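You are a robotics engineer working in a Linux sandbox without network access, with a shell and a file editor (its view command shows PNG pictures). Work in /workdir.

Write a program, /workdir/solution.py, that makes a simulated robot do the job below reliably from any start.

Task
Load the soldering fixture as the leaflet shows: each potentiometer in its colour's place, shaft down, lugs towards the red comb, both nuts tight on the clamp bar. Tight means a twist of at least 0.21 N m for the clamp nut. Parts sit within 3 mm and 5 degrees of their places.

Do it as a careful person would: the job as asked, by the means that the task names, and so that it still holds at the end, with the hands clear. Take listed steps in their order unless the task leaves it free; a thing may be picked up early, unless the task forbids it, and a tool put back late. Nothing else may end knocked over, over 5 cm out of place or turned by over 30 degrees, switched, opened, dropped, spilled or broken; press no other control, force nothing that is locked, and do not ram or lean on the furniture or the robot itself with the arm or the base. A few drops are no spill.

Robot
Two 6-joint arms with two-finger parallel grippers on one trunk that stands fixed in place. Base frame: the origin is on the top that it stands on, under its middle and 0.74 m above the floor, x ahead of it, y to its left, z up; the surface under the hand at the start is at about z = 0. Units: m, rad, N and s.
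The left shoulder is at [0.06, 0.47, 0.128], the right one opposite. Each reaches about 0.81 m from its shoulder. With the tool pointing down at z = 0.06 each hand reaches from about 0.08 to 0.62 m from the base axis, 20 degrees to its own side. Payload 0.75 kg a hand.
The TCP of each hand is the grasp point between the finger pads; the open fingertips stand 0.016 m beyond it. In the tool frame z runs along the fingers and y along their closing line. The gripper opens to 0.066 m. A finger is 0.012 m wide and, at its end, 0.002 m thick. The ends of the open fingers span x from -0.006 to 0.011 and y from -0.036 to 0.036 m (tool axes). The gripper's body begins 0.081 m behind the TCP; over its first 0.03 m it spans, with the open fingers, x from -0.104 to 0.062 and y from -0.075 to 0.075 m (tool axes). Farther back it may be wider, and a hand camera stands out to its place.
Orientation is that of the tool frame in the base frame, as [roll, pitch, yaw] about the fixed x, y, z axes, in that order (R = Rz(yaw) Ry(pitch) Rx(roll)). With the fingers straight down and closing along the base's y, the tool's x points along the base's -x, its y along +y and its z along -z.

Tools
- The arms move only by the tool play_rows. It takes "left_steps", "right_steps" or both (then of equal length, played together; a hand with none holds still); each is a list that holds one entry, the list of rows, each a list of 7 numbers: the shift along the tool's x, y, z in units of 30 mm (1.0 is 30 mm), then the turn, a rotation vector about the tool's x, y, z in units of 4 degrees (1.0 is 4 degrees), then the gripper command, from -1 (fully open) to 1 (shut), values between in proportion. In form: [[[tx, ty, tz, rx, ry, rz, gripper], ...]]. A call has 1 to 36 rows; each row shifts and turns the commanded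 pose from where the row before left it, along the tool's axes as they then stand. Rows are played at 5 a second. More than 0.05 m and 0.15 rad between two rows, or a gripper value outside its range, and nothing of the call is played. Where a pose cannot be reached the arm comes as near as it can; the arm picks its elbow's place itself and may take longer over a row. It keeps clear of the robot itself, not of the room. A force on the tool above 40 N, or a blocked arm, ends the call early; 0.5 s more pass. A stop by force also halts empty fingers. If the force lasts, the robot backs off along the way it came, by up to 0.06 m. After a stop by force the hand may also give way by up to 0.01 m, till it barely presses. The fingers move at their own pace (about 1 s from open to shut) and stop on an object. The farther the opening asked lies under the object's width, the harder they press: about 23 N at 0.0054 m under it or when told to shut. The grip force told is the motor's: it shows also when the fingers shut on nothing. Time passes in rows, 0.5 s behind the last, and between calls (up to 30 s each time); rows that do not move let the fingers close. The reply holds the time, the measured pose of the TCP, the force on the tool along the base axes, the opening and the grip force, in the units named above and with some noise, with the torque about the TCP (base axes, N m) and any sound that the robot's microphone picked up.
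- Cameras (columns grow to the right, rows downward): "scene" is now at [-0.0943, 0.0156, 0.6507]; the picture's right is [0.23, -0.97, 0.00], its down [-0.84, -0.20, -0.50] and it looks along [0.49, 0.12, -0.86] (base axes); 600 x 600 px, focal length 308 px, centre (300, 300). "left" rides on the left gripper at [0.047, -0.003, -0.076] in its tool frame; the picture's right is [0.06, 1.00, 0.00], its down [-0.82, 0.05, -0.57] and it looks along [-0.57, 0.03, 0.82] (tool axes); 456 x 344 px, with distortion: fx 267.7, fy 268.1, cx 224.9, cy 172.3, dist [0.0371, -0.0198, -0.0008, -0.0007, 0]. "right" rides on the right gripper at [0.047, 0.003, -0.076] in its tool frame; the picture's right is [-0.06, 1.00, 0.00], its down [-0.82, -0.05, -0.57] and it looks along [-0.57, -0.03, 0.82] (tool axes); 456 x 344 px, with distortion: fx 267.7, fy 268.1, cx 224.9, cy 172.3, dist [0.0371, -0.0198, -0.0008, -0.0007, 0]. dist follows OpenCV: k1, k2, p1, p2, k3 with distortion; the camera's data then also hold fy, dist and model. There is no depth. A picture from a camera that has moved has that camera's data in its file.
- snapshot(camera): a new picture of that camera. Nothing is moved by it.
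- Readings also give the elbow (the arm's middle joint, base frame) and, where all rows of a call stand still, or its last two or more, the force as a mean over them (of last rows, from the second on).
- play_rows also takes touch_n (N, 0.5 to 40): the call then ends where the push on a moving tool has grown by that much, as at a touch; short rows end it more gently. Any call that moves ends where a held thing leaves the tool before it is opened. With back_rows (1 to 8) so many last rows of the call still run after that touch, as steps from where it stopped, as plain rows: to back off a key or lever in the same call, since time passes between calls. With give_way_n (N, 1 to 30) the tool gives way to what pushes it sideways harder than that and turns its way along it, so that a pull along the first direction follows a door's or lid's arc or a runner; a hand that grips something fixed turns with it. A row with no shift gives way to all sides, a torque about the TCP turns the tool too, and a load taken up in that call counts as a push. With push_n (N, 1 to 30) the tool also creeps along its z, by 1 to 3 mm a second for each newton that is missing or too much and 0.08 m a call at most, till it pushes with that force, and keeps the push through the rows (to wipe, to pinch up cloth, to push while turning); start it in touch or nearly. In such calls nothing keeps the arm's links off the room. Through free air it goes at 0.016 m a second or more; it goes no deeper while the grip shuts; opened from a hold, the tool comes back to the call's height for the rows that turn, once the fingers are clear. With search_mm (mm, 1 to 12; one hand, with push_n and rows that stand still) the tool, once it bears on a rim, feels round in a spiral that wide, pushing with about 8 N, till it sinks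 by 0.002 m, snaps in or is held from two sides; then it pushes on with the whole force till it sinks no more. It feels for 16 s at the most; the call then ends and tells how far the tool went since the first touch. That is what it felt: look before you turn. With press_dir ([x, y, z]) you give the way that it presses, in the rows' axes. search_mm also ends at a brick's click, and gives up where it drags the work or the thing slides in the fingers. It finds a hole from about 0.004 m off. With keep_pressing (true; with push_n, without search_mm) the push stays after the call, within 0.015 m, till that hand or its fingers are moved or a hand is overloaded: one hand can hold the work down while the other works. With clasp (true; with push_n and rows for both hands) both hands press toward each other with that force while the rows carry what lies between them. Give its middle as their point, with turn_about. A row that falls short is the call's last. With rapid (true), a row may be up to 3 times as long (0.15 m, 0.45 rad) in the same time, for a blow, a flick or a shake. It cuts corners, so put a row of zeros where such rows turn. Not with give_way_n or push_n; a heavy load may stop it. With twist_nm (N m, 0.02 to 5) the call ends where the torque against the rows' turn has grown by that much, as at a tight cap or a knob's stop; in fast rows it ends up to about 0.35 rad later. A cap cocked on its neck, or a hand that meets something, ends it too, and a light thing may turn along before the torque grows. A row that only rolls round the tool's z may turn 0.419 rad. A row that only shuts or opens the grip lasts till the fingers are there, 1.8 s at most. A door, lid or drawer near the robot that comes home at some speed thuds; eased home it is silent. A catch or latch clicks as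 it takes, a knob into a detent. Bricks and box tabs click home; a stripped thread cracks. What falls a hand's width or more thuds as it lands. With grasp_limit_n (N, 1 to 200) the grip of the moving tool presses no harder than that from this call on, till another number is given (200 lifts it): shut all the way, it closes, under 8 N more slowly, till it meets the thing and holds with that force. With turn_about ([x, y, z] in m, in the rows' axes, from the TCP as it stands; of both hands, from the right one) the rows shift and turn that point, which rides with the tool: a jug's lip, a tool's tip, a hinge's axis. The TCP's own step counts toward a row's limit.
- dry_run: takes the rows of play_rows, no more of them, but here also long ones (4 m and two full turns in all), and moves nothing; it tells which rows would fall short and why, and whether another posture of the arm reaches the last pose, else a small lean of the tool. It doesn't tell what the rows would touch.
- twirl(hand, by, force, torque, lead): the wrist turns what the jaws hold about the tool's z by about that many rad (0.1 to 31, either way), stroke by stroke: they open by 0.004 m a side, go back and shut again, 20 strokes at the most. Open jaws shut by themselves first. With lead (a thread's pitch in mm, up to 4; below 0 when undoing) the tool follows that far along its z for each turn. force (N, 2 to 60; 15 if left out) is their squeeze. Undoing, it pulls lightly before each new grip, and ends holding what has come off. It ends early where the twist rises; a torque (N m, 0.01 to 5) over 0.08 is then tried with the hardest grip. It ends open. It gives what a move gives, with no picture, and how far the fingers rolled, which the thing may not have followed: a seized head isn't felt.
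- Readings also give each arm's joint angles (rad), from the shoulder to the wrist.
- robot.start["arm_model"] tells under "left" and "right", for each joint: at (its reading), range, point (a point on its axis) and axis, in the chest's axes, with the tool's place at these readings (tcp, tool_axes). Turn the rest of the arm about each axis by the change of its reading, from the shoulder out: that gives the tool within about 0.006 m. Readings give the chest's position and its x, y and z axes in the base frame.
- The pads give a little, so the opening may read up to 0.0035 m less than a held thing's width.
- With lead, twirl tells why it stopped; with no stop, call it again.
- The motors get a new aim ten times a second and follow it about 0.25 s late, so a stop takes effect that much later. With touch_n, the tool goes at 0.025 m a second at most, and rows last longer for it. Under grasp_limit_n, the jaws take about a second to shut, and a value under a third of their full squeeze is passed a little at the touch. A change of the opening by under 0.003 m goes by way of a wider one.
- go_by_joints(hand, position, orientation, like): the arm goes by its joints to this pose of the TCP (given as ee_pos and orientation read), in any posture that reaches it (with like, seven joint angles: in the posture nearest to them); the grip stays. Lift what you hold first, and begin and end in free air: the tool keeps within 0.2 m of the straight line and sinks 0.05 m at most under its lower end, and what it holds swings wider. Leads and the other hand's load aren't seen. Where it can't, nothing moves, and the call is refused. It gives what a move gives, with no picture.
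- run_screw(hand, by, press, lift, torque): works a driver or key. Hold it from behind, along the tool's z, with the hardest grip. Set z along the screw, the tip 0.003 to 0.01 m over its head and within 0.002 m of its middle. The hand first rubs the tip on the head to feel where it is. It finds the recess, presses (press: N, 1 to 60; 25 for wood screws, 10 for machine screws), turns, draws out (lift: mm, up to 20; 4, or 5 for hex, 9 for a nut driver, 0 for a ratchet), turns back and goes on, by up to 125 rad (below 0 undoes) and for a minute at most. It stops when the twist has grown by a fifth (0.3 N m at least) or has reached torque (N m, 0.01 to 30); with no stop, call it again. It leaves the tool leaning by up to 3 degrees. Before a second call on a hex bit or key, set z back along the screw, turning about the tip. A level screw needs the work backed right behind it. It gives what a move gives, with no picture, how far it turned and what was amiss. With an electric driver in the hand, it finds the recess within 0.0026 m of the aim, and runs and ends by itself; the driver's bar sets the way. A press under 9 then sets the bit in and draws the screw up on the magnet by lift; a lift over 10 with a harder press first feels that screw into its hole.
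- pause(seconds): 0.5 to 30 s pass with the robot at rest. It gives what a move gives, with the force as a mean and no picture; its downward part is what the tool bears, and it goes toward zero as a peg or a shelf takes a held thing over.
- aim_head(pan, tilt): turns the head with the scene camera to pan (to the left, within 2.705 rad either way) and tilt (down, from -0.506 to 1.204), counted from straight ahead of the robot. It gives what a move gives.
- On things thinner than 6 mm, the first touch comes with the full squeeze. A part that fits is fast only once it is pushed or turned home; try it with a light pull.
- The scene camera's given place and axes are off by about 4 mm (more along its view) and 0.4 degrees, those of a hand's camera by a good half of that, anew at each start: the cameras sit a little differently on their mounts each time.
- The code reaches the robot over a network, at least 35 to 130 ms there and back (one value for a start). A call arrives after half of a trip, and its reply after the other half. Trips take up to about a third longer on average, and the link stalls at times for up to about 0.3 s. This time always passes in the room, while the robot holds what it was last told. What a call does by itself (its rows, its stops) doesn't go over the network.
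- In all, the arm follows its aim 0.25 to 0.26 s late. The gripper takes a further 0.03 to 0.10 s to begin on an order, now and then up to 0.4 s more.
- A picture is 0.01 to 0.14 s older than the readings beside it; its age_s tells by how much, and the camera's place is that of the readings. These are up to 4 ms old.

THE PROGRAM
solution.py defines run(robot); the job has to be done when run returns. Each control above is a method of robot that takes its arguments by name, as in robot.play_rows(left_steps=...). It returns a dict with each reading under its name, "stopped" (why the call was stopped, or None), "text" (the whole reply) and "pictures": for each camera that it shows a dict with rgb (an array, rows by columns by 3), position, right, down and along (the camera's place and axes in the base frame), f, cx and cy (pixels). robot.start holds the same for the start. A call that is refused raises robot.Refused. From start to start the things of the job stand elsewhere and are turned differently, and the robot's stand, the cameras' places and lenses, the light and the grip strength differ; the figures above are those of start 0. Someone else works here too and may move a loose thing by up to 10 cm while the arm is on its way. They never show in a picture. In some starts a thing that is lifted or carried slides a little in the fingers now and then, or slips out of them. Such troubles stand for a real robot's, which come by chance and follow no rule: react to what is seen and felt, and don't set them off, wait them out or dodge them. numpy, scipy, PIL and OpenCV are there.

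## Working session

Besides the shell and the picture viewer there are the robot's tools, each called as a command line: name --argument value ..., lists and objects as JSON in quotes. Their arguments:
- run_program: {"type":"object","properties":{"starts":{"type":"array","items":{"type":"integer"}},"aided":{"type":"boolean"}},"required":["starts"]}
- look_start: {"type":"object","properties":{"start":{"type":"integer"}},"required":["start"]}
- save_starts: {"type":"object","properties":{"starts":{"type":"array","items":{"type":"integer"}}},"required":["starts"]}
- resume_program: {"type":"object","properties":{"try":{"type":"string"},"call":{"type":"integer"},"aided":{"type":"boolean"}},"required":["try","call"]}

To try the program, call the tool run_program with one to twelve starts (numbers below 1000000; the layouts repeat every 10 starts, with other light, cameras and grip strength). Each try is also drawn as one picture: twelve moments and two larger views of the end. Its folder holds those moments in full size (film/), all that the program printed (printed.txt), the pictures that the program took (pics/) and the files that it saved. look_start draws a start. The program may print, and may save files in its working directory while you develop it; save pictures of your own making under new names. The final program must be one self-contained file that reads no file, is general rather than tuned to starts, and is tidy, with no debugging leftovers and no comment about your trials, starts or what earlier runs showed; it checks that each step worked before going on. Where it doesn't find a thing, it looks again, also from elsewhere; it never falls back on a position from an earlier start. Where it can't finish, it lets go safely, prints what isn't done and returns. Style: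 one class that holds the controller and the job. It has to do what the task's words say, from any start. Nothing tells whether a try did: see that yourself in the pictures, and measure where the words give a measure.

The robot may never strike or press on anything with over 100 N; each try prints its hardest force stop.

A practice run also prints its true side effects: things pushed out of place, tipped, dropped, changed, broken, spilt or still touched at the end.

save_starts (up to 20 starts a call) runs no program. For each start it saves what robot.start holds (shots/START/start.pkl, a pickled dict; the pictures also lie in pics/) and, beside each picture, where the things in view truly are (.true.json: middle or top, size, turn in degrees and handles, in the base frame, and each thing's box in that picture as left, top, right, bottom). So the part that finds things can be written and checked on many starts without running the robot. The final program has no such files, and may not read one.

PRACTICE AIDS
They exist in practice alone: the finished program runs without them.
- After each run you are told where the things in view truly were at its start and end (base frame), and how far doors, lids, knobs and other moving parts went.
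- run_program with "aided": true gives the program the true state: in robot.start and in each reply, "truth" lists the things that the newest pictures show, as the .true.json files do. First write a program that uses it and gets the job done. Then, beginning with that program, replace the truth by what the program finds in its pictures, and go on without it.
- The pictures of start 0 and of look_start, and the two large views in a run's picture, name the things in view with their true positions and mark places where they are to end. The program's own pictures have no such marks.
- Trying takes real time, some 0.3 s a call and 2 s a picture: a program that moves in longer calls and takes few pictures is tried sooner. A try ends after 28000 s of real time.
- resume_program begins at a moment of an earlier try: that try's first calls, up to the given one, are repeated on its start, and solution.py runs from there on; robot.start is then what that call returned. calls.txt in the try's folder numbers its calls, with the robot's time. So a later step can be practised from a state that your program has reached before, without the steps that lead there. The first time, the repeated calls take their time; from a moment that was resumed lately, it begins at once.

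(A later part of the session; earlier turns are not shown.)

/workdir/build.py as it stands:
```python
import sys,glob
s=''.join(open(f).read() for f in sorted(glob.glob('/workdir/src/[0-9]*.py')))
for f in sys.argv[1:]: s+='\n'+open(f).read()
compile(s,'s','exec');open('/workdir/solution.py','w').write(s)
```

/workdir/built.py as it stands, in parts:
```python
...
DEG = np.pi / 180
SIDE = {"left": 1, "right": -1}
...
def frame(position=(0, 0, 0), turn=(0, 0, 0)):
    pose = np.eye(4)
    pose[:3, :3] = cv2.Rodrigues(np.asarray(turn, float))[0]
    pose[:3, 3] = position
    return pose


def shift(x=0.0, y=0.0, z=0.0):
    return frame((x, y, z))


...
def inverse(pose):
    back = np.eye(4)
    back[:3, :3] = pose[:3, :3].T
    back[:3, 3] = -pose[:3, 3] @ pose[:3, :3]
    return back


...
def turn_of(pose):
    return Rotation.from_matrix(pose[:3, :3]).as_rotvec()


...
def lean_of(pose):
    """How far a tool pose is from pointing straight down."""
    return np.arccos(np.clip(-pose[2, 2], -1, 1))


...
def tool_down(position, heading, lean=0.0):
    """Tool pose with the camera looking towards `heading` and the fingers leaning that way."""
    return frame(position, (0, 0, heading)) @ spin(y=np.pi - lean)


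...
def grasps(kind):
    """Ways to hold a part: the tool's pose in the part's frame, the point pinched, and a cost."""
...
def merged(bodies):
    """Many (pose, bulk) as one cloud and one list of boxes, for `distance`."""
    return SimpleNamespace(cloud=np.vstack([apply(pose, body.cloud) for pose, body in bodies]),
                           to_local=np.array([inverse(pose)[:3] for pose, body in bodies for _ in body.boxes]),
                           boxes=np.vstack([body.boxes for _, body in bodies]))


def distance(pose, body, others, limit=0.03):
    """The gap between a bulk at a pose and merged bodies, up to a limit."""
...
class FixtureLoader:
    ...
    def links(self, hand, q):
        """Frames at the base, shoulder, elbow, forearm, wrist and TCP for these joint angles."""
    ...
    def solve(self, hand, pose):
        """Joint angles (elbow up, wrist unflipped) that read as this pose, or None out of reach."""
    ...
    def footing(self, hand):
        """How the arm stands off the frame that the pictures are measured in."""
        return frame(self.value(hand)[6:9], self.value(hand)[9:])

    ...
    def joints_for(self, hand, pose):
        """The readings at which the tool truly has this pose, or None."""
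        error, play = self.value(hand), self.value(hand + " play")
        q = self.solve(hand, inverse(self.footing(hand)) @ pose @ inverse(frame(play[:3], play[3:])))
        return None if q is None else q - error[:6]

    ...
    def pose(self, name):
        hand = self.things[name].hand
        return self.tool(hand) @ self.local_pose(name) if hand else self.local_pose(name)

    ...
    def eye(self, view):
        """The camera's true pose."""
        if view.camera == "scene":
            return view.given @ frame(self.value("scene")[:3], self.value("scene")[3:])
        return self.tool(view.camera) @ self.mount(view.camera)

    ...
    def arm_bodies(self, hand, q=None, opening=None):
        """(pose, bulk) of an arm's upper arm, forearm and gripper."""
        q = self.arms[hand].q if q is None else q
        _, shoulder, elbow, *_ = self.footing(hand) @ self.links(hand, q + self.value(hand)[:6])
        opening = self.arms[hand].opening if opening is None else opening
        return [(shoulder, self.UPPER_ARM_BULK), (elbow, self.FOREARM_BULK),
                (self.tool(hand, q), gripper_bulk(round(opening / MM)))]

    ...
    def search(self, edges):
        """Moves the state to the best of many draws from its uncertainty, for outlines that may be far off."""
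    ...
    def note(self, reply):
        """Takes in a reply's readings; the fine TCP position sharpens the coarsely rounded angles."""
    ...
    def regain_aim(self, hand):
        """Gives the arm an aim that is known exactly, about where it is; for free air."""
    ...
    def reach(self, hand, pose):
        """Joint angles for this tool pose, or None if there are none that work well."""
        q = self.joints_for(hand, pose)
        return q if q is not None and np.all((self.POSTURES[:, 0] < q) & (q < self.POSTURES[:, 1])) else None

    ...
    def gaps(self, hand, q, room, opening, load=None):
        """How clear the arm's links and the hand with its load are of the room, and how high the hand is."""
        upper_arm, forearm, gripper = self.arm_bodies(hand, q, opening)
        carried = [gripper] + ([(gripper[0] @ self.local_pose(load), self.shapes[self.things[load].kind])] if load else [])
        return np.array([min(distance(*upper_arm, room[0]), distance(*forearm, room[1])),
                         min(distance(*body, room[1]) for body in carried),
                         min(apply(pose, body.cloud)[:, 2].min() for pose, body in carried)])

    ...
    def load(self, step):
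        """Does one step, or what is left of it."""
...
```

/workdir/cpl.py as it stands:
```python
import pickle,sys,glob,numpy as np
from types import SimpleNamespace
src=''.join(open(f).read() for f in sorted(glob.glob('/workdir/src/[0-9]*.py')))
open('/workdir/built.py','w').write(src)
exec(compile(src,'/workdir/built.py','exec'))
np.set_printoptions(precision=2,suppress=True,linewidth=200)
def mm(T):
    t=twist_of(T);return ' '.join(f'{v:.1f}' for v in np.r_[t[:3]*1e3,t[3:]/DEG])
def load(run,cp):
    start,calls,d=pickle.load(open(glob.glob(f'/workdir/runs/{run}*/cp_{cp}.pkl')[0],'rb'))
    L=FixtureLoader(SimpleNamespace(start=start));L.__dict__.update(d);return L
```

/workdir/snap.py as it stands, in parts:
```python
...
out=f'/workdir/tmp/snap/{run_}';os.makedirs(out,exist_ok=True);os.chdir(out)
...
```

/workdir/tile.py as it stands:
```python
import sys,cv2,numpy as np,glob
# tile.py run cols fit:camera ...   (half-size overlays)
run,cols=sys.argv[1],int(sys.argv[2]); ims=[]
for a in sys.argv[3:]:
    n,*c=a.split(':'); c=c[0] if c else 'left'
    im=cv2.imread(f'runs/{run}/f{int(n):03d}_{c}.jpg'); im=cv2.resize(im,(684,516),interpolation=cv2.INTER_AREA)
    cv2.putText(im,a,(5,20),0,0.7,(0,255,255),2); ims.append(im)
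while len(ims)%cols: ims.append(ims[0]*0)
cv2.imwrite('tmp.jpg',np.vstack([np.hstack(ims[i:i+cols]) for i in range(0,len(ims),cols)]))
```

View /workdir/tmp.jpg

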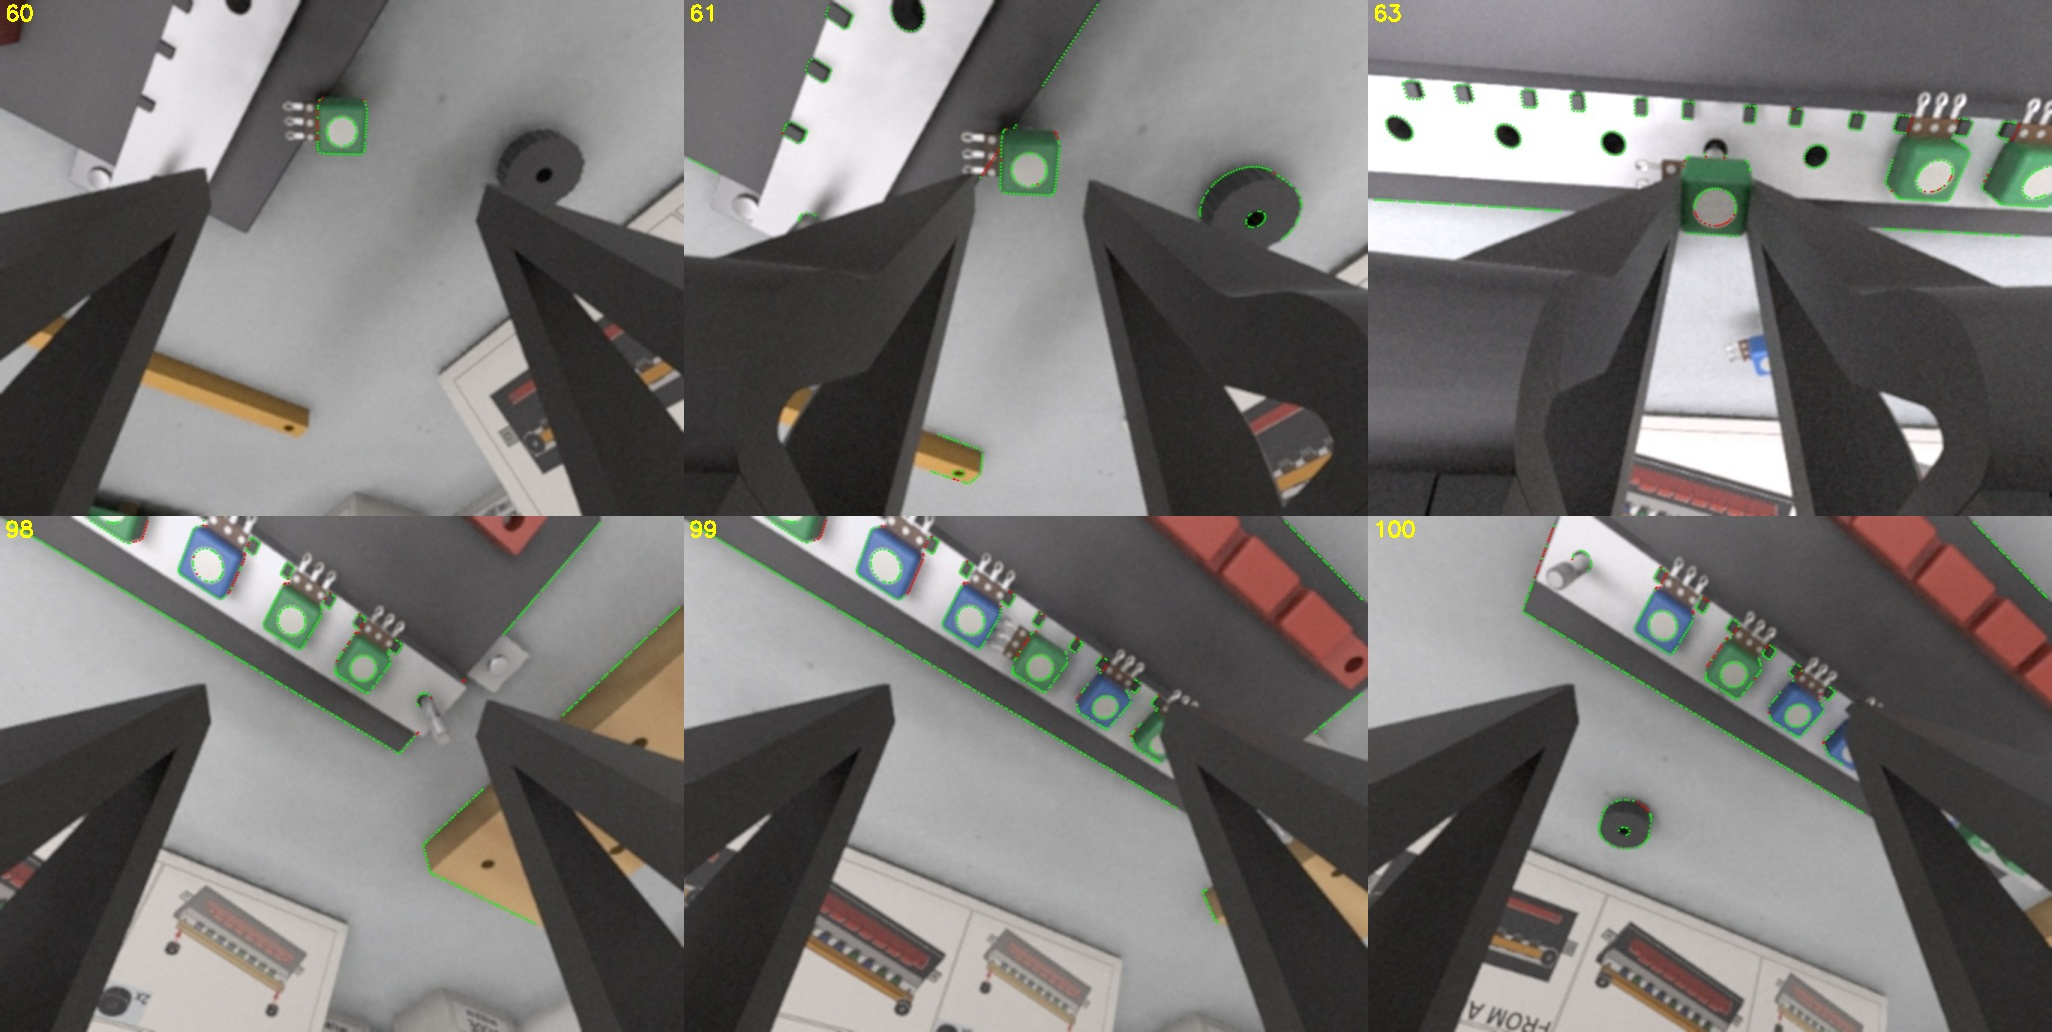

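```bash
cd /workdir; python - <<'E'
import json,glob
for s in range(10):
    seen={}
    for f in glob.glob(f'shots/{s}/pics/*.true.json'):
        for x in json.load(open(f))['things']:
            if 'meter' in x['name'] and 'rack' not in x['name']: seen[tuple(x['centre'])]=(x['name'][0],x['centre'],x['yaw'],x['tilt'],x.get('foot_top_z'))
    print(s,len(seen),[v for v in seen.values() if v[3] or abs(v[1][2]-0.016)>0.0005])
E
sed -n '/\[153 256s\] CHECK/,/\[234 395s\] ident/p' runs/022_start9/printed.txt | grep -E " fit |identify" | cut -c1-150 | grep -E "green (1|11|13)[' ]|identify|'scene'"; cat tmp/snap?.txt; ls tmp/snap
```

```text
0 8 []
1 8 []
2 8 []
3 8 [('g', [0.308, 0.35, 0.02], 99.0, 5, [0.003, 0.037]), ('b', [0.28, 0.299, 0.02], -148.0, 0, [0.004, 0.036])]
4 8 [('g', [0.344, 0.346, 0.016], -176.0, 180, [0.0, 0.032])]
5 8 []
6 8 []
7 8 []
8 8 []
9 8 []
[155 260s] identify green 1 False 551.50 364.96 0.00 0.00 0.00 0.00
[159 266s]   fit 42 ['scene'] {'plate': 0.97, 'rack': 0.99, 'nest': 0.63, 'comb': 0.72, 'clamp': 0.97, 'nut 9': 1.0, 'nut 10': 1.0}
[159 266s]   fit 43 ['scene'] {'clamp': 0.97}
[161 271s] identify green 2 True 400.80 495.47 -0.01 0.02 -0.11 19.03
[184 306s] identify green 11 False 514.10 411.50 0.00 0.00 0.00 0.00
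[188 313s]   fit 55 ['scene'] {'plate': 0.97, 'rack': 0.98, 'nest': 0.58, 'comb': 0.73, 'clamp': 0.97, 'nut 9': 1.0, 'nut 10': 1.0}
[188 313s]   fit 56 ['scene'] {'clamp': 0.97}
[190 318s] identify green 4 True 242.43 511.37 -0.01 -0.00 0.01 112.40
[212 352s]   fit 65 ['left'] {'green 13': 0.89} dl 0.00 0.00 -0.01 0.00 -0.00 0.00
[212 352s]   fit 66 ['left'] {'green 13': 0.93} dl 0.00 0.03 -0.02 0.02 -0.00 0.00
[212 352s] identify green 13 True 515.51 411.32 32.00 113.84 -139.39 -0.01
[214 359s]   fit 67 ['left'] {'green 13': 0.6} dl -0.00 0.24 -0.25 -0.01 -0.02 -0.01
[218 366s]   fit 68 ['scene'] {'plate': 0.97, 'rack': 1.0, 'nest': 0.55, 'comb': 0.7, 'clamp': 0.97, 'nut 9': 1.0, 'nut 10': 1.0}
[218 366s]   fit 69 ['scene'] {'clamp': 0.97}
[220 370s]   fit 71 ['left'] {'green 13': 0.73} dl -0.08 0.03 0.12 -0.00 0.01 0.00
[220 370s]   fit 72 ['left'] {'green 13': 0.81} dl 0.07 0.01 -0.05 -0.01 0.03 0.00
[220 370s] identify green 13 True 516.46 411.73 32.00 -116.16 137.46 -0.04
[222 375s]   fit 73 ['left'] {'green 13': 0.65} dl -0.22 0.47 -0.27 -0.01 -0.01 -0.01
[228 386s]   fit 74 ['left'] {'green 13': 1.0} dl -0.00 0.01 0.02 0.00 0.00 0.01 | in hand -0.08 -0.21 0.08 0.17 -0.05 0.10
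[234 395s]   fit 76 ['left'] {'green 13': 0.82} dl -0.02 -0.01 0.05 0.00 -0.01 0.00
[234 395s]   fit 77 ['left'] {'green 13': 0.65} dl -0.01 -0.03 0.15 0.01 -0.03 -0.01
[234 395s] identify green 13 True 498.67 493.17 26.86 -2.29 -169.34 9.27
022_start1
022_start6
```

```bash
cd /workdir; grep -E "fit (41|54|75) " runs/022_start9/printed.txt | cut -c1-150; python tile.py 022_start9 3 41 54 66 67 74 76; python - <<'E'
import json,glob
for f in glob.glob(f'/workdir/shots/9/pics/*scene.true.json'):
    for x in json.load(open(f))['things']:
        if 'green pot' in x['name']: print(x)
E
```

```text
[155 260s]   fit 41 ['left'] {'nut 10': 0.49} dl 0.00 0.00 0.00 0.00 0.00 0.00
[184 306s]   fit 54 ['left'] {} dl 0.00 0.00 0.00 0.00 0.00 0.00
[234 395s]   fit 75 ['left'] {'plate': 0.96, 'rack': 0.64, 'nut 10': 0.81} dl 0.53 0.29 0.32 -0.07 0.05 0.10
{'name': 'green potentiometer', 'centre': [0.254, 0.522, 0.016], 'size': [0.016, 0.028, 0.032], 'yaw': 112.0, 'tilt': 0, 'foot_top_z': [0.0, 0.032], 'box': [138, 262, 148, 274]}
{'name': 'green potentiometer', 'centre': [0.556, 0.381, 0.016], 'size': [0.016, 0.028, 0.032], 'yaw': -153.0, 'tilt': 0, 'foot_top_z': [0.0, 0.032], 'box': [234, 190, 243, 201]}
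{'name': 'green potentiometer', 'centre': [0.4, 0.188, 0.016], 'size': [0.016, 0.028, 0.032], 'yaw': 15.0, 'tilt': 0, 'foot_top_z': [0.0, 0.032], 'box': [282, 244, 293, 254]}
{'name': 'green potentiometer', 'centre': [0.409, 0.496, 0.016], 'size': [0.016, 0.028, 0.032], 'yaw': 20.0, 'tilt': 0, 'foot_top_z': [0.0, 0.032], 'box': [173, 220, 185, 230]}
```

View /workdir/tmp.jpg

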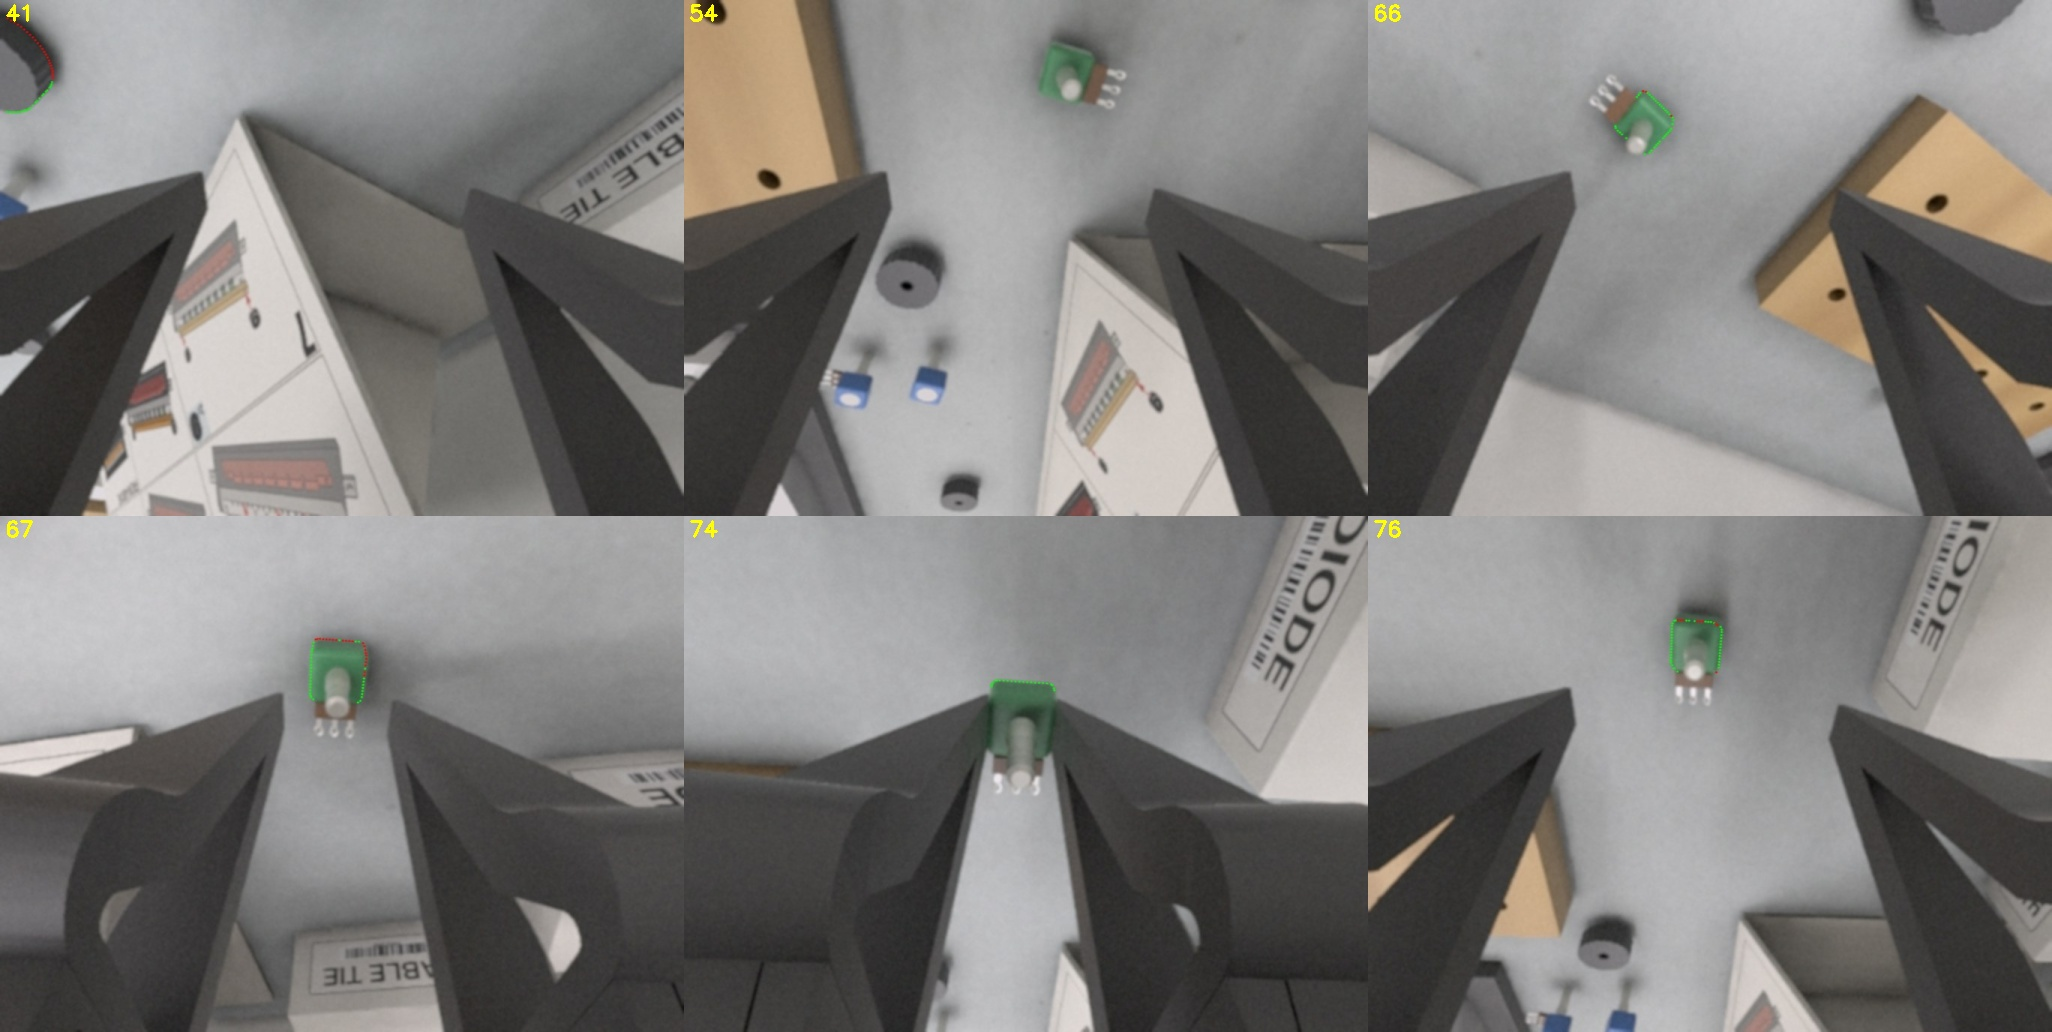

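```bash
cd /workdir; for s in 2 7; do echo == $s; grep -E "trouble|plan |identify|BLOCKER|!!" runs/022_start$s/printed.txt | cut -c1-260 | awk '/trouble/{n++} {print} n>=3{exit}' | tail -16; done; python - <<'E'
import pickle
s,log=pickle.load(open('/workdir/runs/022_start7/log.pkl','rb'))
for i,(n,k,r) in enumerate(log):
    if 'out of reach' in r.get('text',''): print(i,r['text'][:1500]);break
print(s['arm_model']['left']['range'])
E
```

```text
== 2
[200 349s] plan green 3 ['nut 9', 'nut 10'] False 0.5
[200 349s] plan green 3 ['nut 9', 'nut 10', 'blue 6'] False 0.4
[200 349s] plan green 3 ['nut 9', 'nut 10', 'blue 6', 'blue 8'] False 0.4
[200 349s] plan green 3 ['nut 9', 'nut 10', 'blue 6', 'blue 8', 'clamp'] False 0.4
[200 349s] plan green 3 ['nut 9', 'nut 10', 'blue 6', 'blue 8', 'clamp', 'blue 7'] False 0.5
[200 349s] plan green 3 ['nut 9', 'nut 10', 'blue 6', 'blue 8', 'clamp', 'blue 7', 'blue 5'] False 0.4
trouble: no hand can bring the green potentiometer for place 7 to its place
[202 355s] plan green 3 () False 0.8
[202 355s] plan green 3 ['nut 9'] False 0.4
[202 355s] plan green 3 ['nut 9', 'nut 10'] False 0.4
[202 355s] plan green 3 ['nut 9', 'nut 10', 'blue 6'] False 0.4
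[202 355s] plan green 3 ['nut 9', 'nut 10', 'blue 6', 'blue 8'] False 0.4
[202 355s] plan green 3 ['nut 9', 'nut 10', 'blue 6', 'blue 8', 'clamp'] False 0.4
[202 355s] plan green 3 ['nut 9', 'nut 10', 'blue 6', 'blue 8', 'clamp', 'blue 7'] False 0.4
[202 355s] plan green 3 ['nut 9', 'nut 10', 'blue 6', 'blue 8', 'clamp', 'blue 7', 'blue 5'] False 0.4
trouble: no hand can bring the green potentiometer for place 7 to its place
== 7
[37 66s] plan nest 122.06 14.55 0.00 0.00 0.00 100.00 left grasp -2.60 0.00 22.00 -180.00 0.00 0.00 seat 0.1
[77 125s] plan comb 376.84 -155.67 -0.00 -0.01 0.03 1.22 right grasp 2.60 0.00 22.00 0.00 180.00 0.00 spot 170.00 2.00 0.00 0.00 0.00 70.00 1.0
[96 157s] plan comb 170.07 2.35 0.00 0.00 0.00 70.00 left grasp -2.60 0.00 22.00 -180.00 0.00 0.00 seat 0.2
[128 214s] identify green 4 True 169.55 331.06 -0.02 -0.07 -0.22 102.48
[128 214s] plan green 4 169.55 331.06 -0.02 -0.07 -0.22 102.48 left grasp -4.99 0.00 41.34 179.32 -0.00 15.69 seat 0.5
[152 255s] identify green 1 True 442.11 321.12 -2.64 5.45 -2.56 145.59
[152 255s] plan green 1 442.11 321.12 -2.64 5.45 -2.56 145.59 left grasp -2.60 0.00 42.00 -180.00 0.00 0.00 seat 0.8
[174 292s] identify green 3 True 203.93 476.95 -0.00 -0.03 0.02 -24.17
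[174 292s] plan green 3 203.93 476.95 -0.00 -0.03 0.02 -24.17 left grasp 0.00 4.99 41.34 122.05 -122.05 10.68 seat 0.5
trouble: the left arm stopped: out of reach
[182 308s] identify green 2 True 233.02 562.73 -0.01 -0.00 0.02 142.45
[182 308s] plan green 2 233.02 562.73 -0.01 -0.00 0.02 142.45 left grasp 0.00 2.60 42.00 -127.28 127.28 0.00 seat 0.5
[202 343s] plan green 3 204.89 476.00 0.02 -0.08 -0.04 -24.74 left grasp 0.00 2.60 42.00 -127.28 127.28 0.00 seat 0.5
trouble: the left arm stopped: out of reach
[208 354s] plan green 3 204.90 476.01 0.02 -0.08 -0.04 -24.74 left grasp 0.00 2.60 42.00 -127.28 127.28 0.00 seat 0.5
trouble: the left arm stopped: out of reach
174 t: 294.3
left_ee_pos: [0.1919, 0.4698, 0.0903]
left_orientation: [-3.119, -0.002, -0.571]
left_wrist_force: [-1.2, 0.4, 1.7]
left_wrist_torque: [-0.02, 0.08, 0.02]
left_opening: 0.027
left_grip_force: 0.0
left_joint angles: [0.031, -0.717, 0.0, 2.639, -0.021, 1.206, 2.609]
left_elbow: [-0.092, 0.4748, 0.3932]
left hand out of reach, approached as far as the arm can: row 3 (row 3: the arm would meet the robot's body; short by 0.001 m and 0.07 rad)
right_ee_pos: [0.3214, -0.4253, 0.2895]
right_orientation: [-3.119, 0.035, 3.056]
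right_wrist_force: [-0.2, 0.2, 0.7]
right_wrist_torque: [-0.01, 0.01, 0.01]
right_opening: 0.0658
right_grip_force: 0.0
right_joint angles: [0.194, -0.309, 0.0, 1.688, -0.031, 1.737, 0.272]
right_elbow: [0.0261, -0.477, 0.432]
left joints allow a turn about the tool's z of: [5.585, -0.349]
chest position: [-0.0001, -0.0, 0.1279]
chest axes: [[1.0, 0.0, 0.0], [0.0, 1.0, 0.0], [0.0, 0.0, 1.0]]
head pan, tilt: [0.351, 0.918]
[[-3.05433, 3.05433], [-1.81514, 1.22173], [0.0, 0.0], [0.03491, 3.10669], [-3.05433, 3.05433], [-1.8326, 2.19911], [-3.05433, 3.05433]]
```

```bash
cd /workdir; grep -E "CHECKPOINT|identify green 3" runs/022_start2/printed.txt | tail -22 | head -12 | cut -c1-100; cat > t9.py <<'E'
from cpl import *
L=load('022_start2',200)
name='green 3';print(mm(L.pose(name)),mm(L.pose('plate')),mm(L.pose('rack')))
room=L.room('left',[name,*SIDE])
for g in grasps('green'):
    tool=L.pose(name)@g.pose
    if lean_of(tool)>45*DEG or abs(tool[2,1])>0.6 or g.cost>0.8: continue
    q=L.joints_for('left',tool)
    if q is None: print('no q');continue
    bodies=L.arm_bodies('left',q,0.027)
    parts={'wall':[(L.pose('plate'),L.WALLS_BULK)],'base':[(L.footing('left')@shift(*L.arms['left'].shoulder[:2]),L.BASE_BULK)],'rack':[(L.pose('rack'),L.shapes['rack'])]}
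    print(mm(g.pose),'lean',round(lean_of(tool)/DEG),q,L.reach('left',tool) is not None,L.gaps('left',q,room,0.027)*1e3,{k:round(distance(*bodies[2],merged(v))*1e3) for k,v in parts.items()})
E
python t9.py
```

```text
[13 23s] CHECKPOINT advance 0 13
[22 41s] CHECKPOINT advance 0 22
[72 126s] CHECKPOINT advance 1 72
[119 211s] CHECKPOINT advance 2 119
[139 246s] CHECKPOINT advance 3 139
[160 275s] CHECKPOINT advance 4 160
[194 333s] CHECKPOINT advance 5 194
[196 338s] identify green 3 True 195.86 553.74 -0.82 2.69 6.38 -36.81
[196 338s] CHECKPOINT recover 196
[200 349s] CHECKPOINT advance 5 200
[200 349s] CHECKPOINT recover 200
[202 355s] CHECKPOINT advance 5 202
195.9 553.7 -0.8 2.7 6.4 -36.8 298.3 131.7 0.0 -0.0 0.0 -89.7 286.4 407.4 0.0 -0.1 0.0 -89.7
2.6 0.0 39.0 0.0 180.0 0.0 lean 7 [ 0.37 -0.38  2.65  0.12  0.94  0.87] True [ -0.49 -30.73  21.13] {'wall': -31, 'base': 30, 'rack': 30}
0.0 2.6 39.0 -127.3 127.3 0.0 lean 7 [ 0.39 -0.38  2.65  0.12  0.94 -0.68] True [ -4.66 -58.99  19.99] {'wall': -59, 'base': 29, 'rack': 30}
0.0 0.6 39.3 -122.0 122.0 10.7 lean 13 [ 0.26 -0.5   2.74  0.27  0.85 -0.9 ] True [ 28.14 -43.78  18.99] {'wall': -44, 'base': 12, 'rack': 30}
0.0 4.6 38.4 122.0 -122.0 10.7 lean 12 [ 0.48 -0.25  2.55  0.03  1.04 -0.54] True [-36.33 -77.34  19.09] {'wall': -77, 'base': 30, 'rack': 30}
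-0.0 -1.5 39.2 -116.4 116.4 20.5 lean 22 [ 0.08 -0.6   2.83  0.48  0.81 -1.21] True [ 30.   -26.61  18.17] {'wall': -27, 'base': 0, 'rack': 30}
0.0 6.4 37.4 116.4 -116.4 20.5 lean 21 [ 0.55 -0.12  2.46 -0.03  1.16 -0.45] True [-66.69 -99.87  18.25] {'wall': -100, 'base': 30, 'rack': 30}
-0.0 -3.5 38.8 -110.4 110.4 29.6 lean 31 [-0.17 -0.64  2.92  0.73  0.85 -1.62] True [26.92 -8.02 17.54] {'wall': -8, 'base': -8, 'rack': 30}
0.0 8.0 36.2 110.4 -110.4 29.6 lean 30 [ 0.6   0.01  2.37 -0.07  1.28 -0.39] True [ -95.2  -118.75   17.59] {'wall': -119, 'base': 30, 'rack': 30}
-0.0 -5.4 38.0 -104.1 104.1 37.9 lean 41 [-0.48 -0.59  3.    0.92  0.96 -2.07] False [-18.98 -25.98  17.12] {'wall': 11, 'base': -26, 'rack': 25}
0.0 9.4 34.6 104.1 -104.1 37.9 lean 40 [ 0.64  0.15  2.29 -0.1   1.4  -0.34] True [-121.21 -132.5    17.15] {'wall': -132, 'base': 30, 'rack': 30}
-2.6 0.0 39.0 -180.0 0.0 0.0 lean 7 [ 0.39 -0.4   2.66  0.12  0.94 -2.25] True [ -4.27 -43.82  21.13] {'wall': -44, 'base': 26, 'rack': 30}
-0.0 -2.6 39.0 127.3 127.3 -0.0 lean 7 [ 0.37 -0.4   2.66  0.12  0.94  2.44] True [ -0.09 -21.7   19.99] {'wall': -22, 'base': 9, 'rack': 30}
-0.0 -0.6 39.3 122.0 122.0 -10.7 lean 12 [ 0.47 -0.27  2.57  0.03  1.05  2.59] True [-31.92 -37.41  19.09] {'wall': -37, 'base': 21, 'rack': 30}
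-0.0 -4.6 38.4 -122.0 -122.0 -10.7 lean 13 [ 0.24 -0.52  2.75  0.27  0.85  2.22] True [30.   -9.42 18.99] {'wall': -9, 'base': -1, 'rack': 30}
0.0 1.5 39.2 116.4 116.4 -20.5 lean 21 [ 0.54 -0.14  2.48 -0.03  1.17  2.68] True [-62.49 -70.2   18.25] {'wall': -70, 'base': 30, 'rack': 30}
-0.0 -6.4 37.4 -116.4 -116.4 -20.5 lean 22 [ 0.05 -0.61  2.85  0.48  0.82  1.9 ] True [ 30.   -13.51  18.17] {'wall': 3, 'base': -14, 'rack': 30}
0.0 3.5 38.8 110.4 110.4 -29.6 lean 30 [ 0.59 -0.    2.39 -0.07  1.29  2.75] True [ -91.3  -101.36   17.59] {'wall': -101, 'base': 30, 'rack': 30}
-0.0 -8.0 36.2 -110.4 -110.4 -29.6 lean 31 [-0.21 -0.64  2.93  0.73  0.86  1.48] True [ 19.45 -26.15  17.54] {'wall': 17, 'base': -26, 'rack': 30}
0.0 5.4 38.0 104.1 104.1 -37.9 lean 40 [ 0.63  0.13  2.3  -0.1   1.41  2.79] True [-117.7  -129.06   17.15] {'wall': -129, 'base': 30, 'rack': 30}
-0.0 -9.4 34.6 -104.1 -104.1 -37.9 lean 41 [-0.53 -0.57  3.    0.92  0.97  1.02] False [-22.76 -29.43  17.12] {'wall': 24, 'base': -29, 'rack': 30}
```

```bash
cd /workdir; python - <<'E'
import json,glob
for s in range(10):
    seen={}
    for f in glob.glob(f'shots/{s}/pics/*.true.json'):
        for x in json.load(open(f))['things']:
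            if ('meter' in x['name'] and 'rack' not in x['name']) or 'clamp nut' in x['name']: seen[tuple(x['centre'])]=f"{x['name'][0]}({x['centre'][0]*1e3:.0f},{x['centre'][1]*1e3:.0f},{x['yaw']:.0f})"
    print(s,*sorted(seen.values()))
E
cat t7.py; for s in 10 1 2 3 4 5 6 7 8 9; do grep -m1 -o "'plate': \[[^]]*\]" runs/022_start$s/printed.txt; done | tr '\n' ' '; cat tmp/snap?.txt; ls tmp/snap
```

```text
0 b(157,233,-151) b(343,280,44) b(352,523,94) b(440,332,-13) c(138,82,68) c(377,122,94) g(141,342,21) g(247,542,86) g(389,175,38) g(395,313,61)
1 b(154,377,43) b(292,531,51) b(348,576,-82) b(377,332,-28) c(364,128,135) c(375,18,-26) g(193,241,-79) g(197,316,99) g(199,165,-40) g(412,235,-93)
2 b(162,268,48) b(430,312,55) b(440,184,149) b(92,336,16) c(327,-67,-106) c(395,19,-21) g(190,143,-56) g(198,544,-38) g(335,329,-86) g(451,461,59)
3 b(129,78,-98) b(133,307,105) b(280,299,-148) b(381,218,-108) c(399,-55,60) c(419,290,19) g(308,350,99) g(342,291,-17) g(357,516,78) g(552,407,24)
4 b(255,105,8) b(323,327,-72) b(445,282,-66) b(472,125,-5) c(170,200,-111) c(423,97,33) g(191,301,46) g(344,346,-176) g(432,229,-100) g(439,493,122)
5 b(173,300,-22) b(399,113,-57) b(448,172,20) b(476,366,170) c(168,129,-9) c(471,62,-13) g(179,236,-158) g(341,518,-62) g(349,308,143) g(387,34,-58)
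6 b(167,332,-28) b(242,496,176) b(396,321,41) b(504,413,-91) c(198,160,136) c(433,94,-96) g(441,19,0) g(447,199,35) g(451,310,15) g(97,157,153)
7 b(462,448,77) b(470,191,-147) b(492,278,9) b(507,511,135) c(150,171,57) c(365,-223,153) g(166,330,102) g(193,469,-24) g(227,565,143) g(437,322,146)
8 b(175,152,-172) b(414,38,-50) b(416,293,110) b(435,429,26) c(156,296,12) c(159,1,83) g(100,209,-79) g(316,497,124) g(367,313,-60) g(428,186,-167)
9 b(164,118,121) b(310,472,-8) b(417,258,-105) b(461,257,-18) c(455,322,-88) c(472,104,-176) g(254,522,112) g(400,188,15) g(409,496,20) g(556,381,-153)
from t3 import *
import sys
def mm(T):
    t = twist_of(T); return ' '.join(f'{v:.0f}' for v in np.r_[t[:3]*1e3, t[3:]/DEG])
for i in map(int,sys.argv[1:]):
    L,v,E=setup(start(i));print('== start',i)
    T=truth(i)
    for n in L.named(*COLOURS):
        t=min((t for t in T if 'potent' in t['name']),key=lambda t:np.linalg.norm(L.pose(n)[:2,3]-t['centre'][:2]))
        L.put(n,L.things[n].kind,frame(L.pose(n)[:3,3],(0,0,t['yaw']*DEG)),[1]*6);L.things[n].examined=True
    for h in SIDE: L.arms[h].q=L.reach(h,tool_down((0.33,0.42*SIDE[h],.28),0))
    for step in L.steps()[:13]:
        n=L.choose(step.kind)
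        for k in range(3):
            t0=time.time()
            try: m=L.plan(n,step)
            except RuntimeError as e: print('  FAIL',n,mm(L.pose(n)),e);m=SimpleNamespace(spot=None,seat=step.seats[0]);break
            t1=time.time();goal=m.spot if m.spot is not None else L.pose(step.base)@m.seat
            h=m.hand;A=L.arms[h];q0=A.q
            q1=L.reach(h,shift(z=.028)@L.pose(n)@m.grasp.pose);r1=[len(L.route(h,q1,.066,.018) or [])]
            A.q=q1;src=L.pose(n);L.put(n,step.kind,inverse(m.grasp.pose),[1]*6,h)
            q2=L.reach(h,shift(z=.03 if m.spot is not None else step.rise+.012)@goal@m.grasp.pose)
            for mg in(.018,.009,.004):
                r1.append(len(L.route(h,q2,WIDTH[step.kind]*MM,mg) or []))
                if r1[-1]:break
            A.q=q2 if h=='left' else q0
            print(' ',n,mm(src),h,'lean',round(lean_of(src@m.grasp.pose)/DEG),'->','seat' if m.spot is None else mm(m.spot),'roll',q1[5].round(1),q2[5].round(1),'routes',r1,round(t1-t0,1),round(time.time()-t1,1))
            L.put(n,step.kind,goal,[1]*6);L.things[n].examined=True
            if m.spot is None:break
            L.arms['left'].q=L.reach('left',tool_down((0.33,0.42,.28),0))
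        L.put(n,step.kind,L.pose(step.base)@m.seat,[1]*6);L.things[n].examined=L.things[n].seated=True
'plate': [293.0, 128.0, -0.0] 'plate': [300.0, 185.0, 0.0] 'plate': [298.0, 132.0, 0.0] 'plate': [300.0, 134.0, 0.0] 'plate': [347.0, 140.0, -0.0] 'plate': [346.0, 128.0, 0.0] 'plate': [349.0, 134.0, 0.0] 'plate': [358.0, 181.0, 0.0] 'plate': [295.0, 126.0, -0.0] 'plate': [345.0, 122.0, 0.0] 022_start1
022_start2
022_start3
022_start4
022_start6
022_start7
022_start8
022_start9
```

```bash
cd /workdir; cat > e_map.py <<'E'
RESUME=None
def experiment(L):
    L.note(L.robot.start);h='left';arm=L.arms[h];L.regain_aim(h)
    cur=L.links(h,arm.aim)[-1];out=[]
    rng=np.random.default_rng(1)
    def row(a,b):
        s=inverse(a)@b;return np.r_[s[:3,3]/.03,turn_of(s)/(4*DEG),-0.2].round(7).tolist()
    n=0
    while n<420:
        trunk=n%3==2
        lean=rng.choice([0,0,10,20,30,45])*DEG;dirn=rng.uniform(0,2*np.pi)
        R=frame(turn=lean*np.array([np.cos(dirn),np.sin(dirn),0]))@tool_down((0,0,0),rng.uniform(-np.pi,np.pi))
        z=rng.choice([0.025,0.045,0.07,0.12])
        if trunk:
            a=rng.uniform(0,1.7);u=np.array([np.cos(a),np.sin(a),0]);c=np.array([0,0,z]);rs=np.arange(.26,.04,-.008)
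        else:
            a=rng.uniform(-1.9,.7);u=np.array([np.cos(a),np.sin(a),0]);c=np.r_[arm.shoulder[:2],z];rs=np.arange(.30,.08,-.008)
        P=[shift(*(c+r*u))@R for r in rs];Q=[L.solve(h,p) for p in P]
        k=0
        while k<len(Q) and Q[k] is not None and np.all((L.POSTURES[:,0]-.1<Q[k])&(Q[k]<L.POSTURES[:,1]+.1)):k+=1
        if k<12: continue
        P,Q=P[:k],Q[:k]
        way=[L.links(h,arm.aim+(Q[0]-arm.aim)*s)[-1] for s in np.linspace(0,1,8)]+P[1:]
        try: r=L.robot._r.dry_run(left_steps=[[row(a,b) for a,b in zip(way,way[1:])]])
        except L.robot.Refused as e: print(e);n+=1;continue
        out.append((trunk,Q,r['text']));n+=1
    pickle.dump(out,open('map.pkl','wb'));print(out[0][2][:600])
E
python build.py dev.py e_map.py; cat tmp/snap?.txt; pgrep -f snap.py
```

```text
5971
5972
```

run_program --starts '[0]'

```text
start 0: the program ran to its end; ended at 19 s after 421 calls; force stops 0; side effects: none; picture: runs/023_start0/film.png
truly, at the start (base frame, m): nest bar middle [0.205, -0.105, 0.013], turned -4.0 degrees; clamp bar middle [0.225, -0.197, 0.007], turned 13.0 degrees; lead comb middle [0.294, -0.278, 0.014], turned -177.0 degrees; green potentiometer middle [0.141, 0.342, 0.016], turned 21.0 degrees; green potentiometer middle [0.395, 0.313, 0.016], turned 61.0 degrees; blue potentiometer middle [0.352, 0.523, 0.016], turned 94.0 degrees; green potentiometer middle [0.389, 0.175, 0.016], turned 38.0 degrees; blue potentiometer middle [0.44, 0.332, 0.016], turned -13.0 degrees; blue potentiometer middle [0.343, 0.28, 0.016], turned 44.0 degrees; green potentiometer middle [0.247, 0.542, 0.016], turned 86.0 degrees; blue potentiometer middle [0.157, 0.233, 0.016], turned -151.0 degrees; clamp nut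 middle [0.138, 0.082, 0.008], turned 68.0 degrees; clamp nut middle [0.377, 0.122, 0.008], turned 94.0 degrees; thumb nut middle [0.403, -0.468, 0.008], turned 90.0 degrees; thumb nut middle [0.338, -0.468, 0.008], turned 90.0 degrees; spacer middle [0.273, -0.468, 0.017], turned 90.0 degrees
truly, at the end (base frame, m): nest bar middle [0.205, -0.105, 0.013], turned -4.0 degrees; clamp bar middle [0.225, -0.197, 0.007], turned 13.0 degrees; lead comb middle [0.294, -0.278, 0.014], turned -177.0 degrees; green potentiometer middle [0.141, 0.342, 0.016], turned 21.0 degrees; green potentiometer middle [0.395, 0.313, 0.016], turned 61.0 degrees; blue potentiometer middle [0.352, 0.523, 0.016], turned 94.0 degrees; green potentiometer middle [0.389, 0.175, 0.016], turned 38.0 degrees; blue potentiometer middle [0.44, 0.332, 0.016], turned -13.0 degrees; blue potentiometer middle [0.343, 0.28, 0.016], turned 44.0 degrees; green potentiometer middle [0.247, 0.542, 0.016], turned 86.0 degrees; blue potentiometer middle [0.157, 0.233, 0.016], turned -151.0 degrees; clamp nut middle [0.138, 0.082, 0.008], turned 68.0 degrees; clamp nut middle [0.377, 0.122, 0.008], turned 94.0 degrees; thumb nut middle [0.403, -0.468, 0.008], turned 90.0 degrees; thumb nut middle [0.338, -0.468, 0.008], turned 90.0 degrees; spacer middle [0.273, -0.468, 0.017], turned 90.0 degrees
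left hand would fall short: row 28, 29, 30, 31, 32, 33, 34 (row 28: the arm would meet the robot's body; short by 0.008 m and 0.0 rad; no clear posture reaches the last pose from here)
```

```bash
cd /workdir; cat > t10.py <<'E'
from cpl import *
import re
L=load('022_start7',5);L.state[:]=0
D=pickle.load(open('runs/023_start0/map.pkl','rb'))
res=[]
for trunk,Q,t in D:
    m=re.search(r"\(row (\d+): ([^;]*);",t)
    if m and (int(m[1])<8 or 'body' not in m[2]): continue
    k=int(m[1])-7 if m else None   # index of first refused
    body=merged([(np.eye(4),L.TRUNK_BULK)] if trunk else [(shift(*L.arms['left'].shoulder[:2]),L.BASE_BULK)])
    q=Q[k if k is not None else -1];b=L.arm_bodies('left',q,0.027)
    g=distance(*b[2],body,0.1);f=distance(*b[1],body,0.1);u=distance(*b[2],merged([b[0]]),0.1)
    T=L.links('left',q)[-1]
    res.append((trunk,k is not None,g*1e3,f*1e3,u*1e3,lean_of(T)/DEG,*q,*T[:3,3]*1e3))
res=np.array(res);np.set_printoptions(precision=1)
for tr in(0,1):
    a=res[(res[:,0]==tr)&(res[:,1]==1)];print('trunk',tr,'refused',len(a),'of',np.sum(res[:,0]==tr),np.percentile(a[:,2],[0,10,50,75,90,100]))
    print(a[np.argsort(-a[:,2])][:14,2:])
E
python t10.py
```

```text
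Traceback (most recent call last):
  File "/workdir/t10.py", line 3, in <module>
    L=load('022_start7',5);L.state[:]=0
  File "/workdir/cpl.py", line 10, in load
    start,calls,d=pickle.load(open(glob.glob(f'/workdir/runs/{run}*/cp_{cp}.pkl')[0],'rb'))
                                   ~~~~~~~~~~~~~~~~~~~~~~~~~~~~~~~~~~~~~~~~~~~~~~^^^
IndexError: list index out of range
```

```bash
cd /workdir; ls runs/022_start7 | grep cp_ | head -3; sed -i "s/load('022_start7',5)/load('022_start3',5)/" t10.py; python t10.py
```

```text
cp_11.pkl
cp_125.pkl
cp_150.pkl
trunk 0 refused 255 of 279 [-44.7 -17.9   3.1  15.8  27.4  44.3]
[[ 44.3 100.   88.6  45.   -0.2   0.    2.3   0.1   1.6   1.3 199.5 460.2  70.1]
 [ 38.1 100.   63.   30.   -0.   -0.3   2.5   0.3   1.3   1.6 195.1 530.   70.1]
 [ 38.  100.   83.1  20.    0.5  -0.3   2.5   0.    1.3   1.1 193.1 551.1  70.1]
 [ 36.9 100.   78.6  20.    0.4  -0.3   2.5   0.1   1.3   1.  191.8 553.2  70.1]
 [ 36.8 100.   81.1  30.   -1.3  -0.2   2.4  -0.    1.4   1.2  89.9 333.3  70.1]
 [ 36.  100.   79.   30.   -1.5  -0.2   2.5  -0.2   1.4   1.4  23.2 326.6  70.1]
 [ 35.8 100.   57.9  45.    0.3  -0.1   2.5  -0.5   1.4  -1.2 192.4 425.1  70.1]
 [ 33.8 100.   68.6  10.    0.4  -0.2   2.6   0.1   1.   -2.  208.9 555.7  25.1]
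 [ 33.7 100.   81.8  30.   -0.6  -0.2   2.4   0.1   1.4  -0.8 183.4 404.2  70.1]
 [ 33.2 100.   52.3   0.    0.3  -0.4   2.6   0.    0.9  -1.9 221.9 527.6  45.1]
 [ 33.  100.   76.5  20.    0.6  -0.3   2.5  -0.1   1.3  -1.7 191.2 538.1  70.1]
 [ 31.5 100.   54.5  20.   -0.   -0.2   2.6   0.4   0.9  -2.6 220.9 530.2  25.1]
 [ 30.7 100.   44.    0.    0.   -0.4   2.7   0.    0.9  -2.1 223.7 474.6  45.1]
 [ 30.6 100.   57.   10.    0.1  -0.5   2.6   0.1   1.1  -1.9 210.5 510.3  70.1]]
trunk 1 refused 129 of 139 [-37.4 -25.5 -11.9  -6.7  -0.8  11.3]
[[ 11.3 100.  100.   30.   -1.3   0.6   1.5  -0.5   1.3   2.7  75.1  10.   45.1]
 [  5.6  91.  100.   30.   -1.4   0.7   1.2  -0.3   1.7   2.3  73.1  20.2  45.1]
 [  5.4  96.4 100.   30.   -1.6   0.1   2.3  -0.8   0.4  -0.6  13.3  82.9  25.1]
 [  4.5  77.8 100.   20.   -1.7   0.1   2.2  -0.    0.5  -2.2   4.9  83.8  25.1]
 [  2.9 100.  100.   45.   -1.2   0.7   1.3  -0.7   1.5   0.   81.9  17.8  25.1]
 [  2.6  65.5 100.   20.   -1.8   0.1   2.1   0.2   0.6  -1.1   5.1  75.8  45.1]
 [  1.9  54.3 100.    0.   -1.5   0.5   1.6   0.    1.1  -0.2  90.5  15.2  45.1]
 [  1.5  19.2 100.    0.   -1.7   0.2   1.9  -0.    1.    1.2  23.8  88.8  45.1]
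 [  1.5  53.1 100.    0.   -1.5   0.4   1.6  -0.    1.1   2.6  88.8  23.4  45.1]
 [  1.2  54.7 100.    0.   -1.5   0.5   1.5   0.    1.2  -0.4  91.7   3.4  45.1]
 [  0.9  54.4 100.   30.   -1.9   0.2   2.1   0.7   0.7  -2.9  29.7  69.9  45.1]
 [ -0.  100.  100.   45.   -1.4   0.2   2.1  -1.2   0.5  -1.4  67.4   7.3  70.1]
 [ -0.1 100.  100.   45.   -1.3   0.8   1.1  -0.5   1.8  -1.4  62.7  25.8  45.1]
 [ -1.  100.  100.   45.   -1.2   0.4   1.9  -1.    1.   -2.5  58.1  35.1  45.1]]
```

```bash
cd /workdir; cat >> t10.py <<'E'
print('----')
a=res[(res[:,0]==0)&(res[:,1]==1)&(res[:,5]<1)]
r=np.hypot(a[:,12]-60,a[:,13]-470)
for z in (25,45,70,120):
    m=abs(a[:,14]-z)<1;o=np.argsort(a[m,11]);print(z,' '.join(f'{x:.1f}/{q:.1f}:{y:.0f}' for x,q,y in zip(a[m,11][o],a[m,6][o],r[m][o])))
E
python t10.py | sed -n '/----/,$p'
```

```text
----
25 -2.9/-1.4:140 -2.7/-1.4:148 -2.7/0.3:148 -2.4/-1.8:164 -1.5/-0.7:172 -1.3/0.1:164 -1.3/0.5:180 -0.9/-1.3:164 -0.5/-0.2:148 -0.4/0.0:148 -0.0/0.6:124 0.4/0.2:148 1.0/-0.8:172 1.4/-0.5:172 1.6/0.0:164 2.2/-1.2:164 2.2/-0.3:172 2.3/-1.7:156
45 -2.9/-0.8:132 -2.7/-1.8:148 -2.6/-1.4:148 -2.6/0.5:148 -2.3/-0.7:164 -2.3/-0.7:164 -2.1/0.0:164 -1.9/0.3:172 -1.5/-1.0:164 -1.3/-0.4:172 -0.4/-0.5:132 -0.2/-1.3:124 -0.1/-1.7:116 -0.1/-0.3:124 0.1/-0.6:124 0.3/-0.4:140 0.4/-0.7:140 0.6/0.2:148 0.6/-0.1:156 0.6/-0.9:140 0.8/-0.3:164 1.1/-1.4:164 1.1/-0.5:172 1.3/-0.6:172 1.3/-0.9:164 1.3/-1.5:156 1.4/-0.6:172 1.8/-1.5:164 2.3/0.6:164 2.7/-0.3:140
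70 -2.7/0.4:132 -2.6/-0.8:132 -2.5/-0.1:140 -2.4/-1.0:140 -2.3/-1.3:148 -2.2/-0.3:156 -1.8/-0.9:156 -1.2/0.6:164 -0.7/0.1:148 -0.6/0.5:140 -0.3/0.2:132 0.0/-0.9:116 0.1/-1.3:116 0.4/-0.9:116 0.6/-1.5:140 0.8/0.4:148 1.2/-0.6:164 1.4/-0.3:156 1.6/0.6:164 1.9/-0.5:156 2.7/-1.9:124 2.9/-0.4:124
120 -2.5/-0.4:84 -2.2/-0.3:84 -2.1/-0.2:92 -2.1/-1.2:92 -1.8/-1.2:92 -1.8/0.1:92 -1.7/0.6:92 -1.0/-1.1:92 0.7/-0.1:84 0.7/0.6:92 1.0/-0.7:92 1.2/-0.6:92 1.3/-0.0:92 1.4/-0.2:92 1.6/0.2:92 2.0/0.2:84
```

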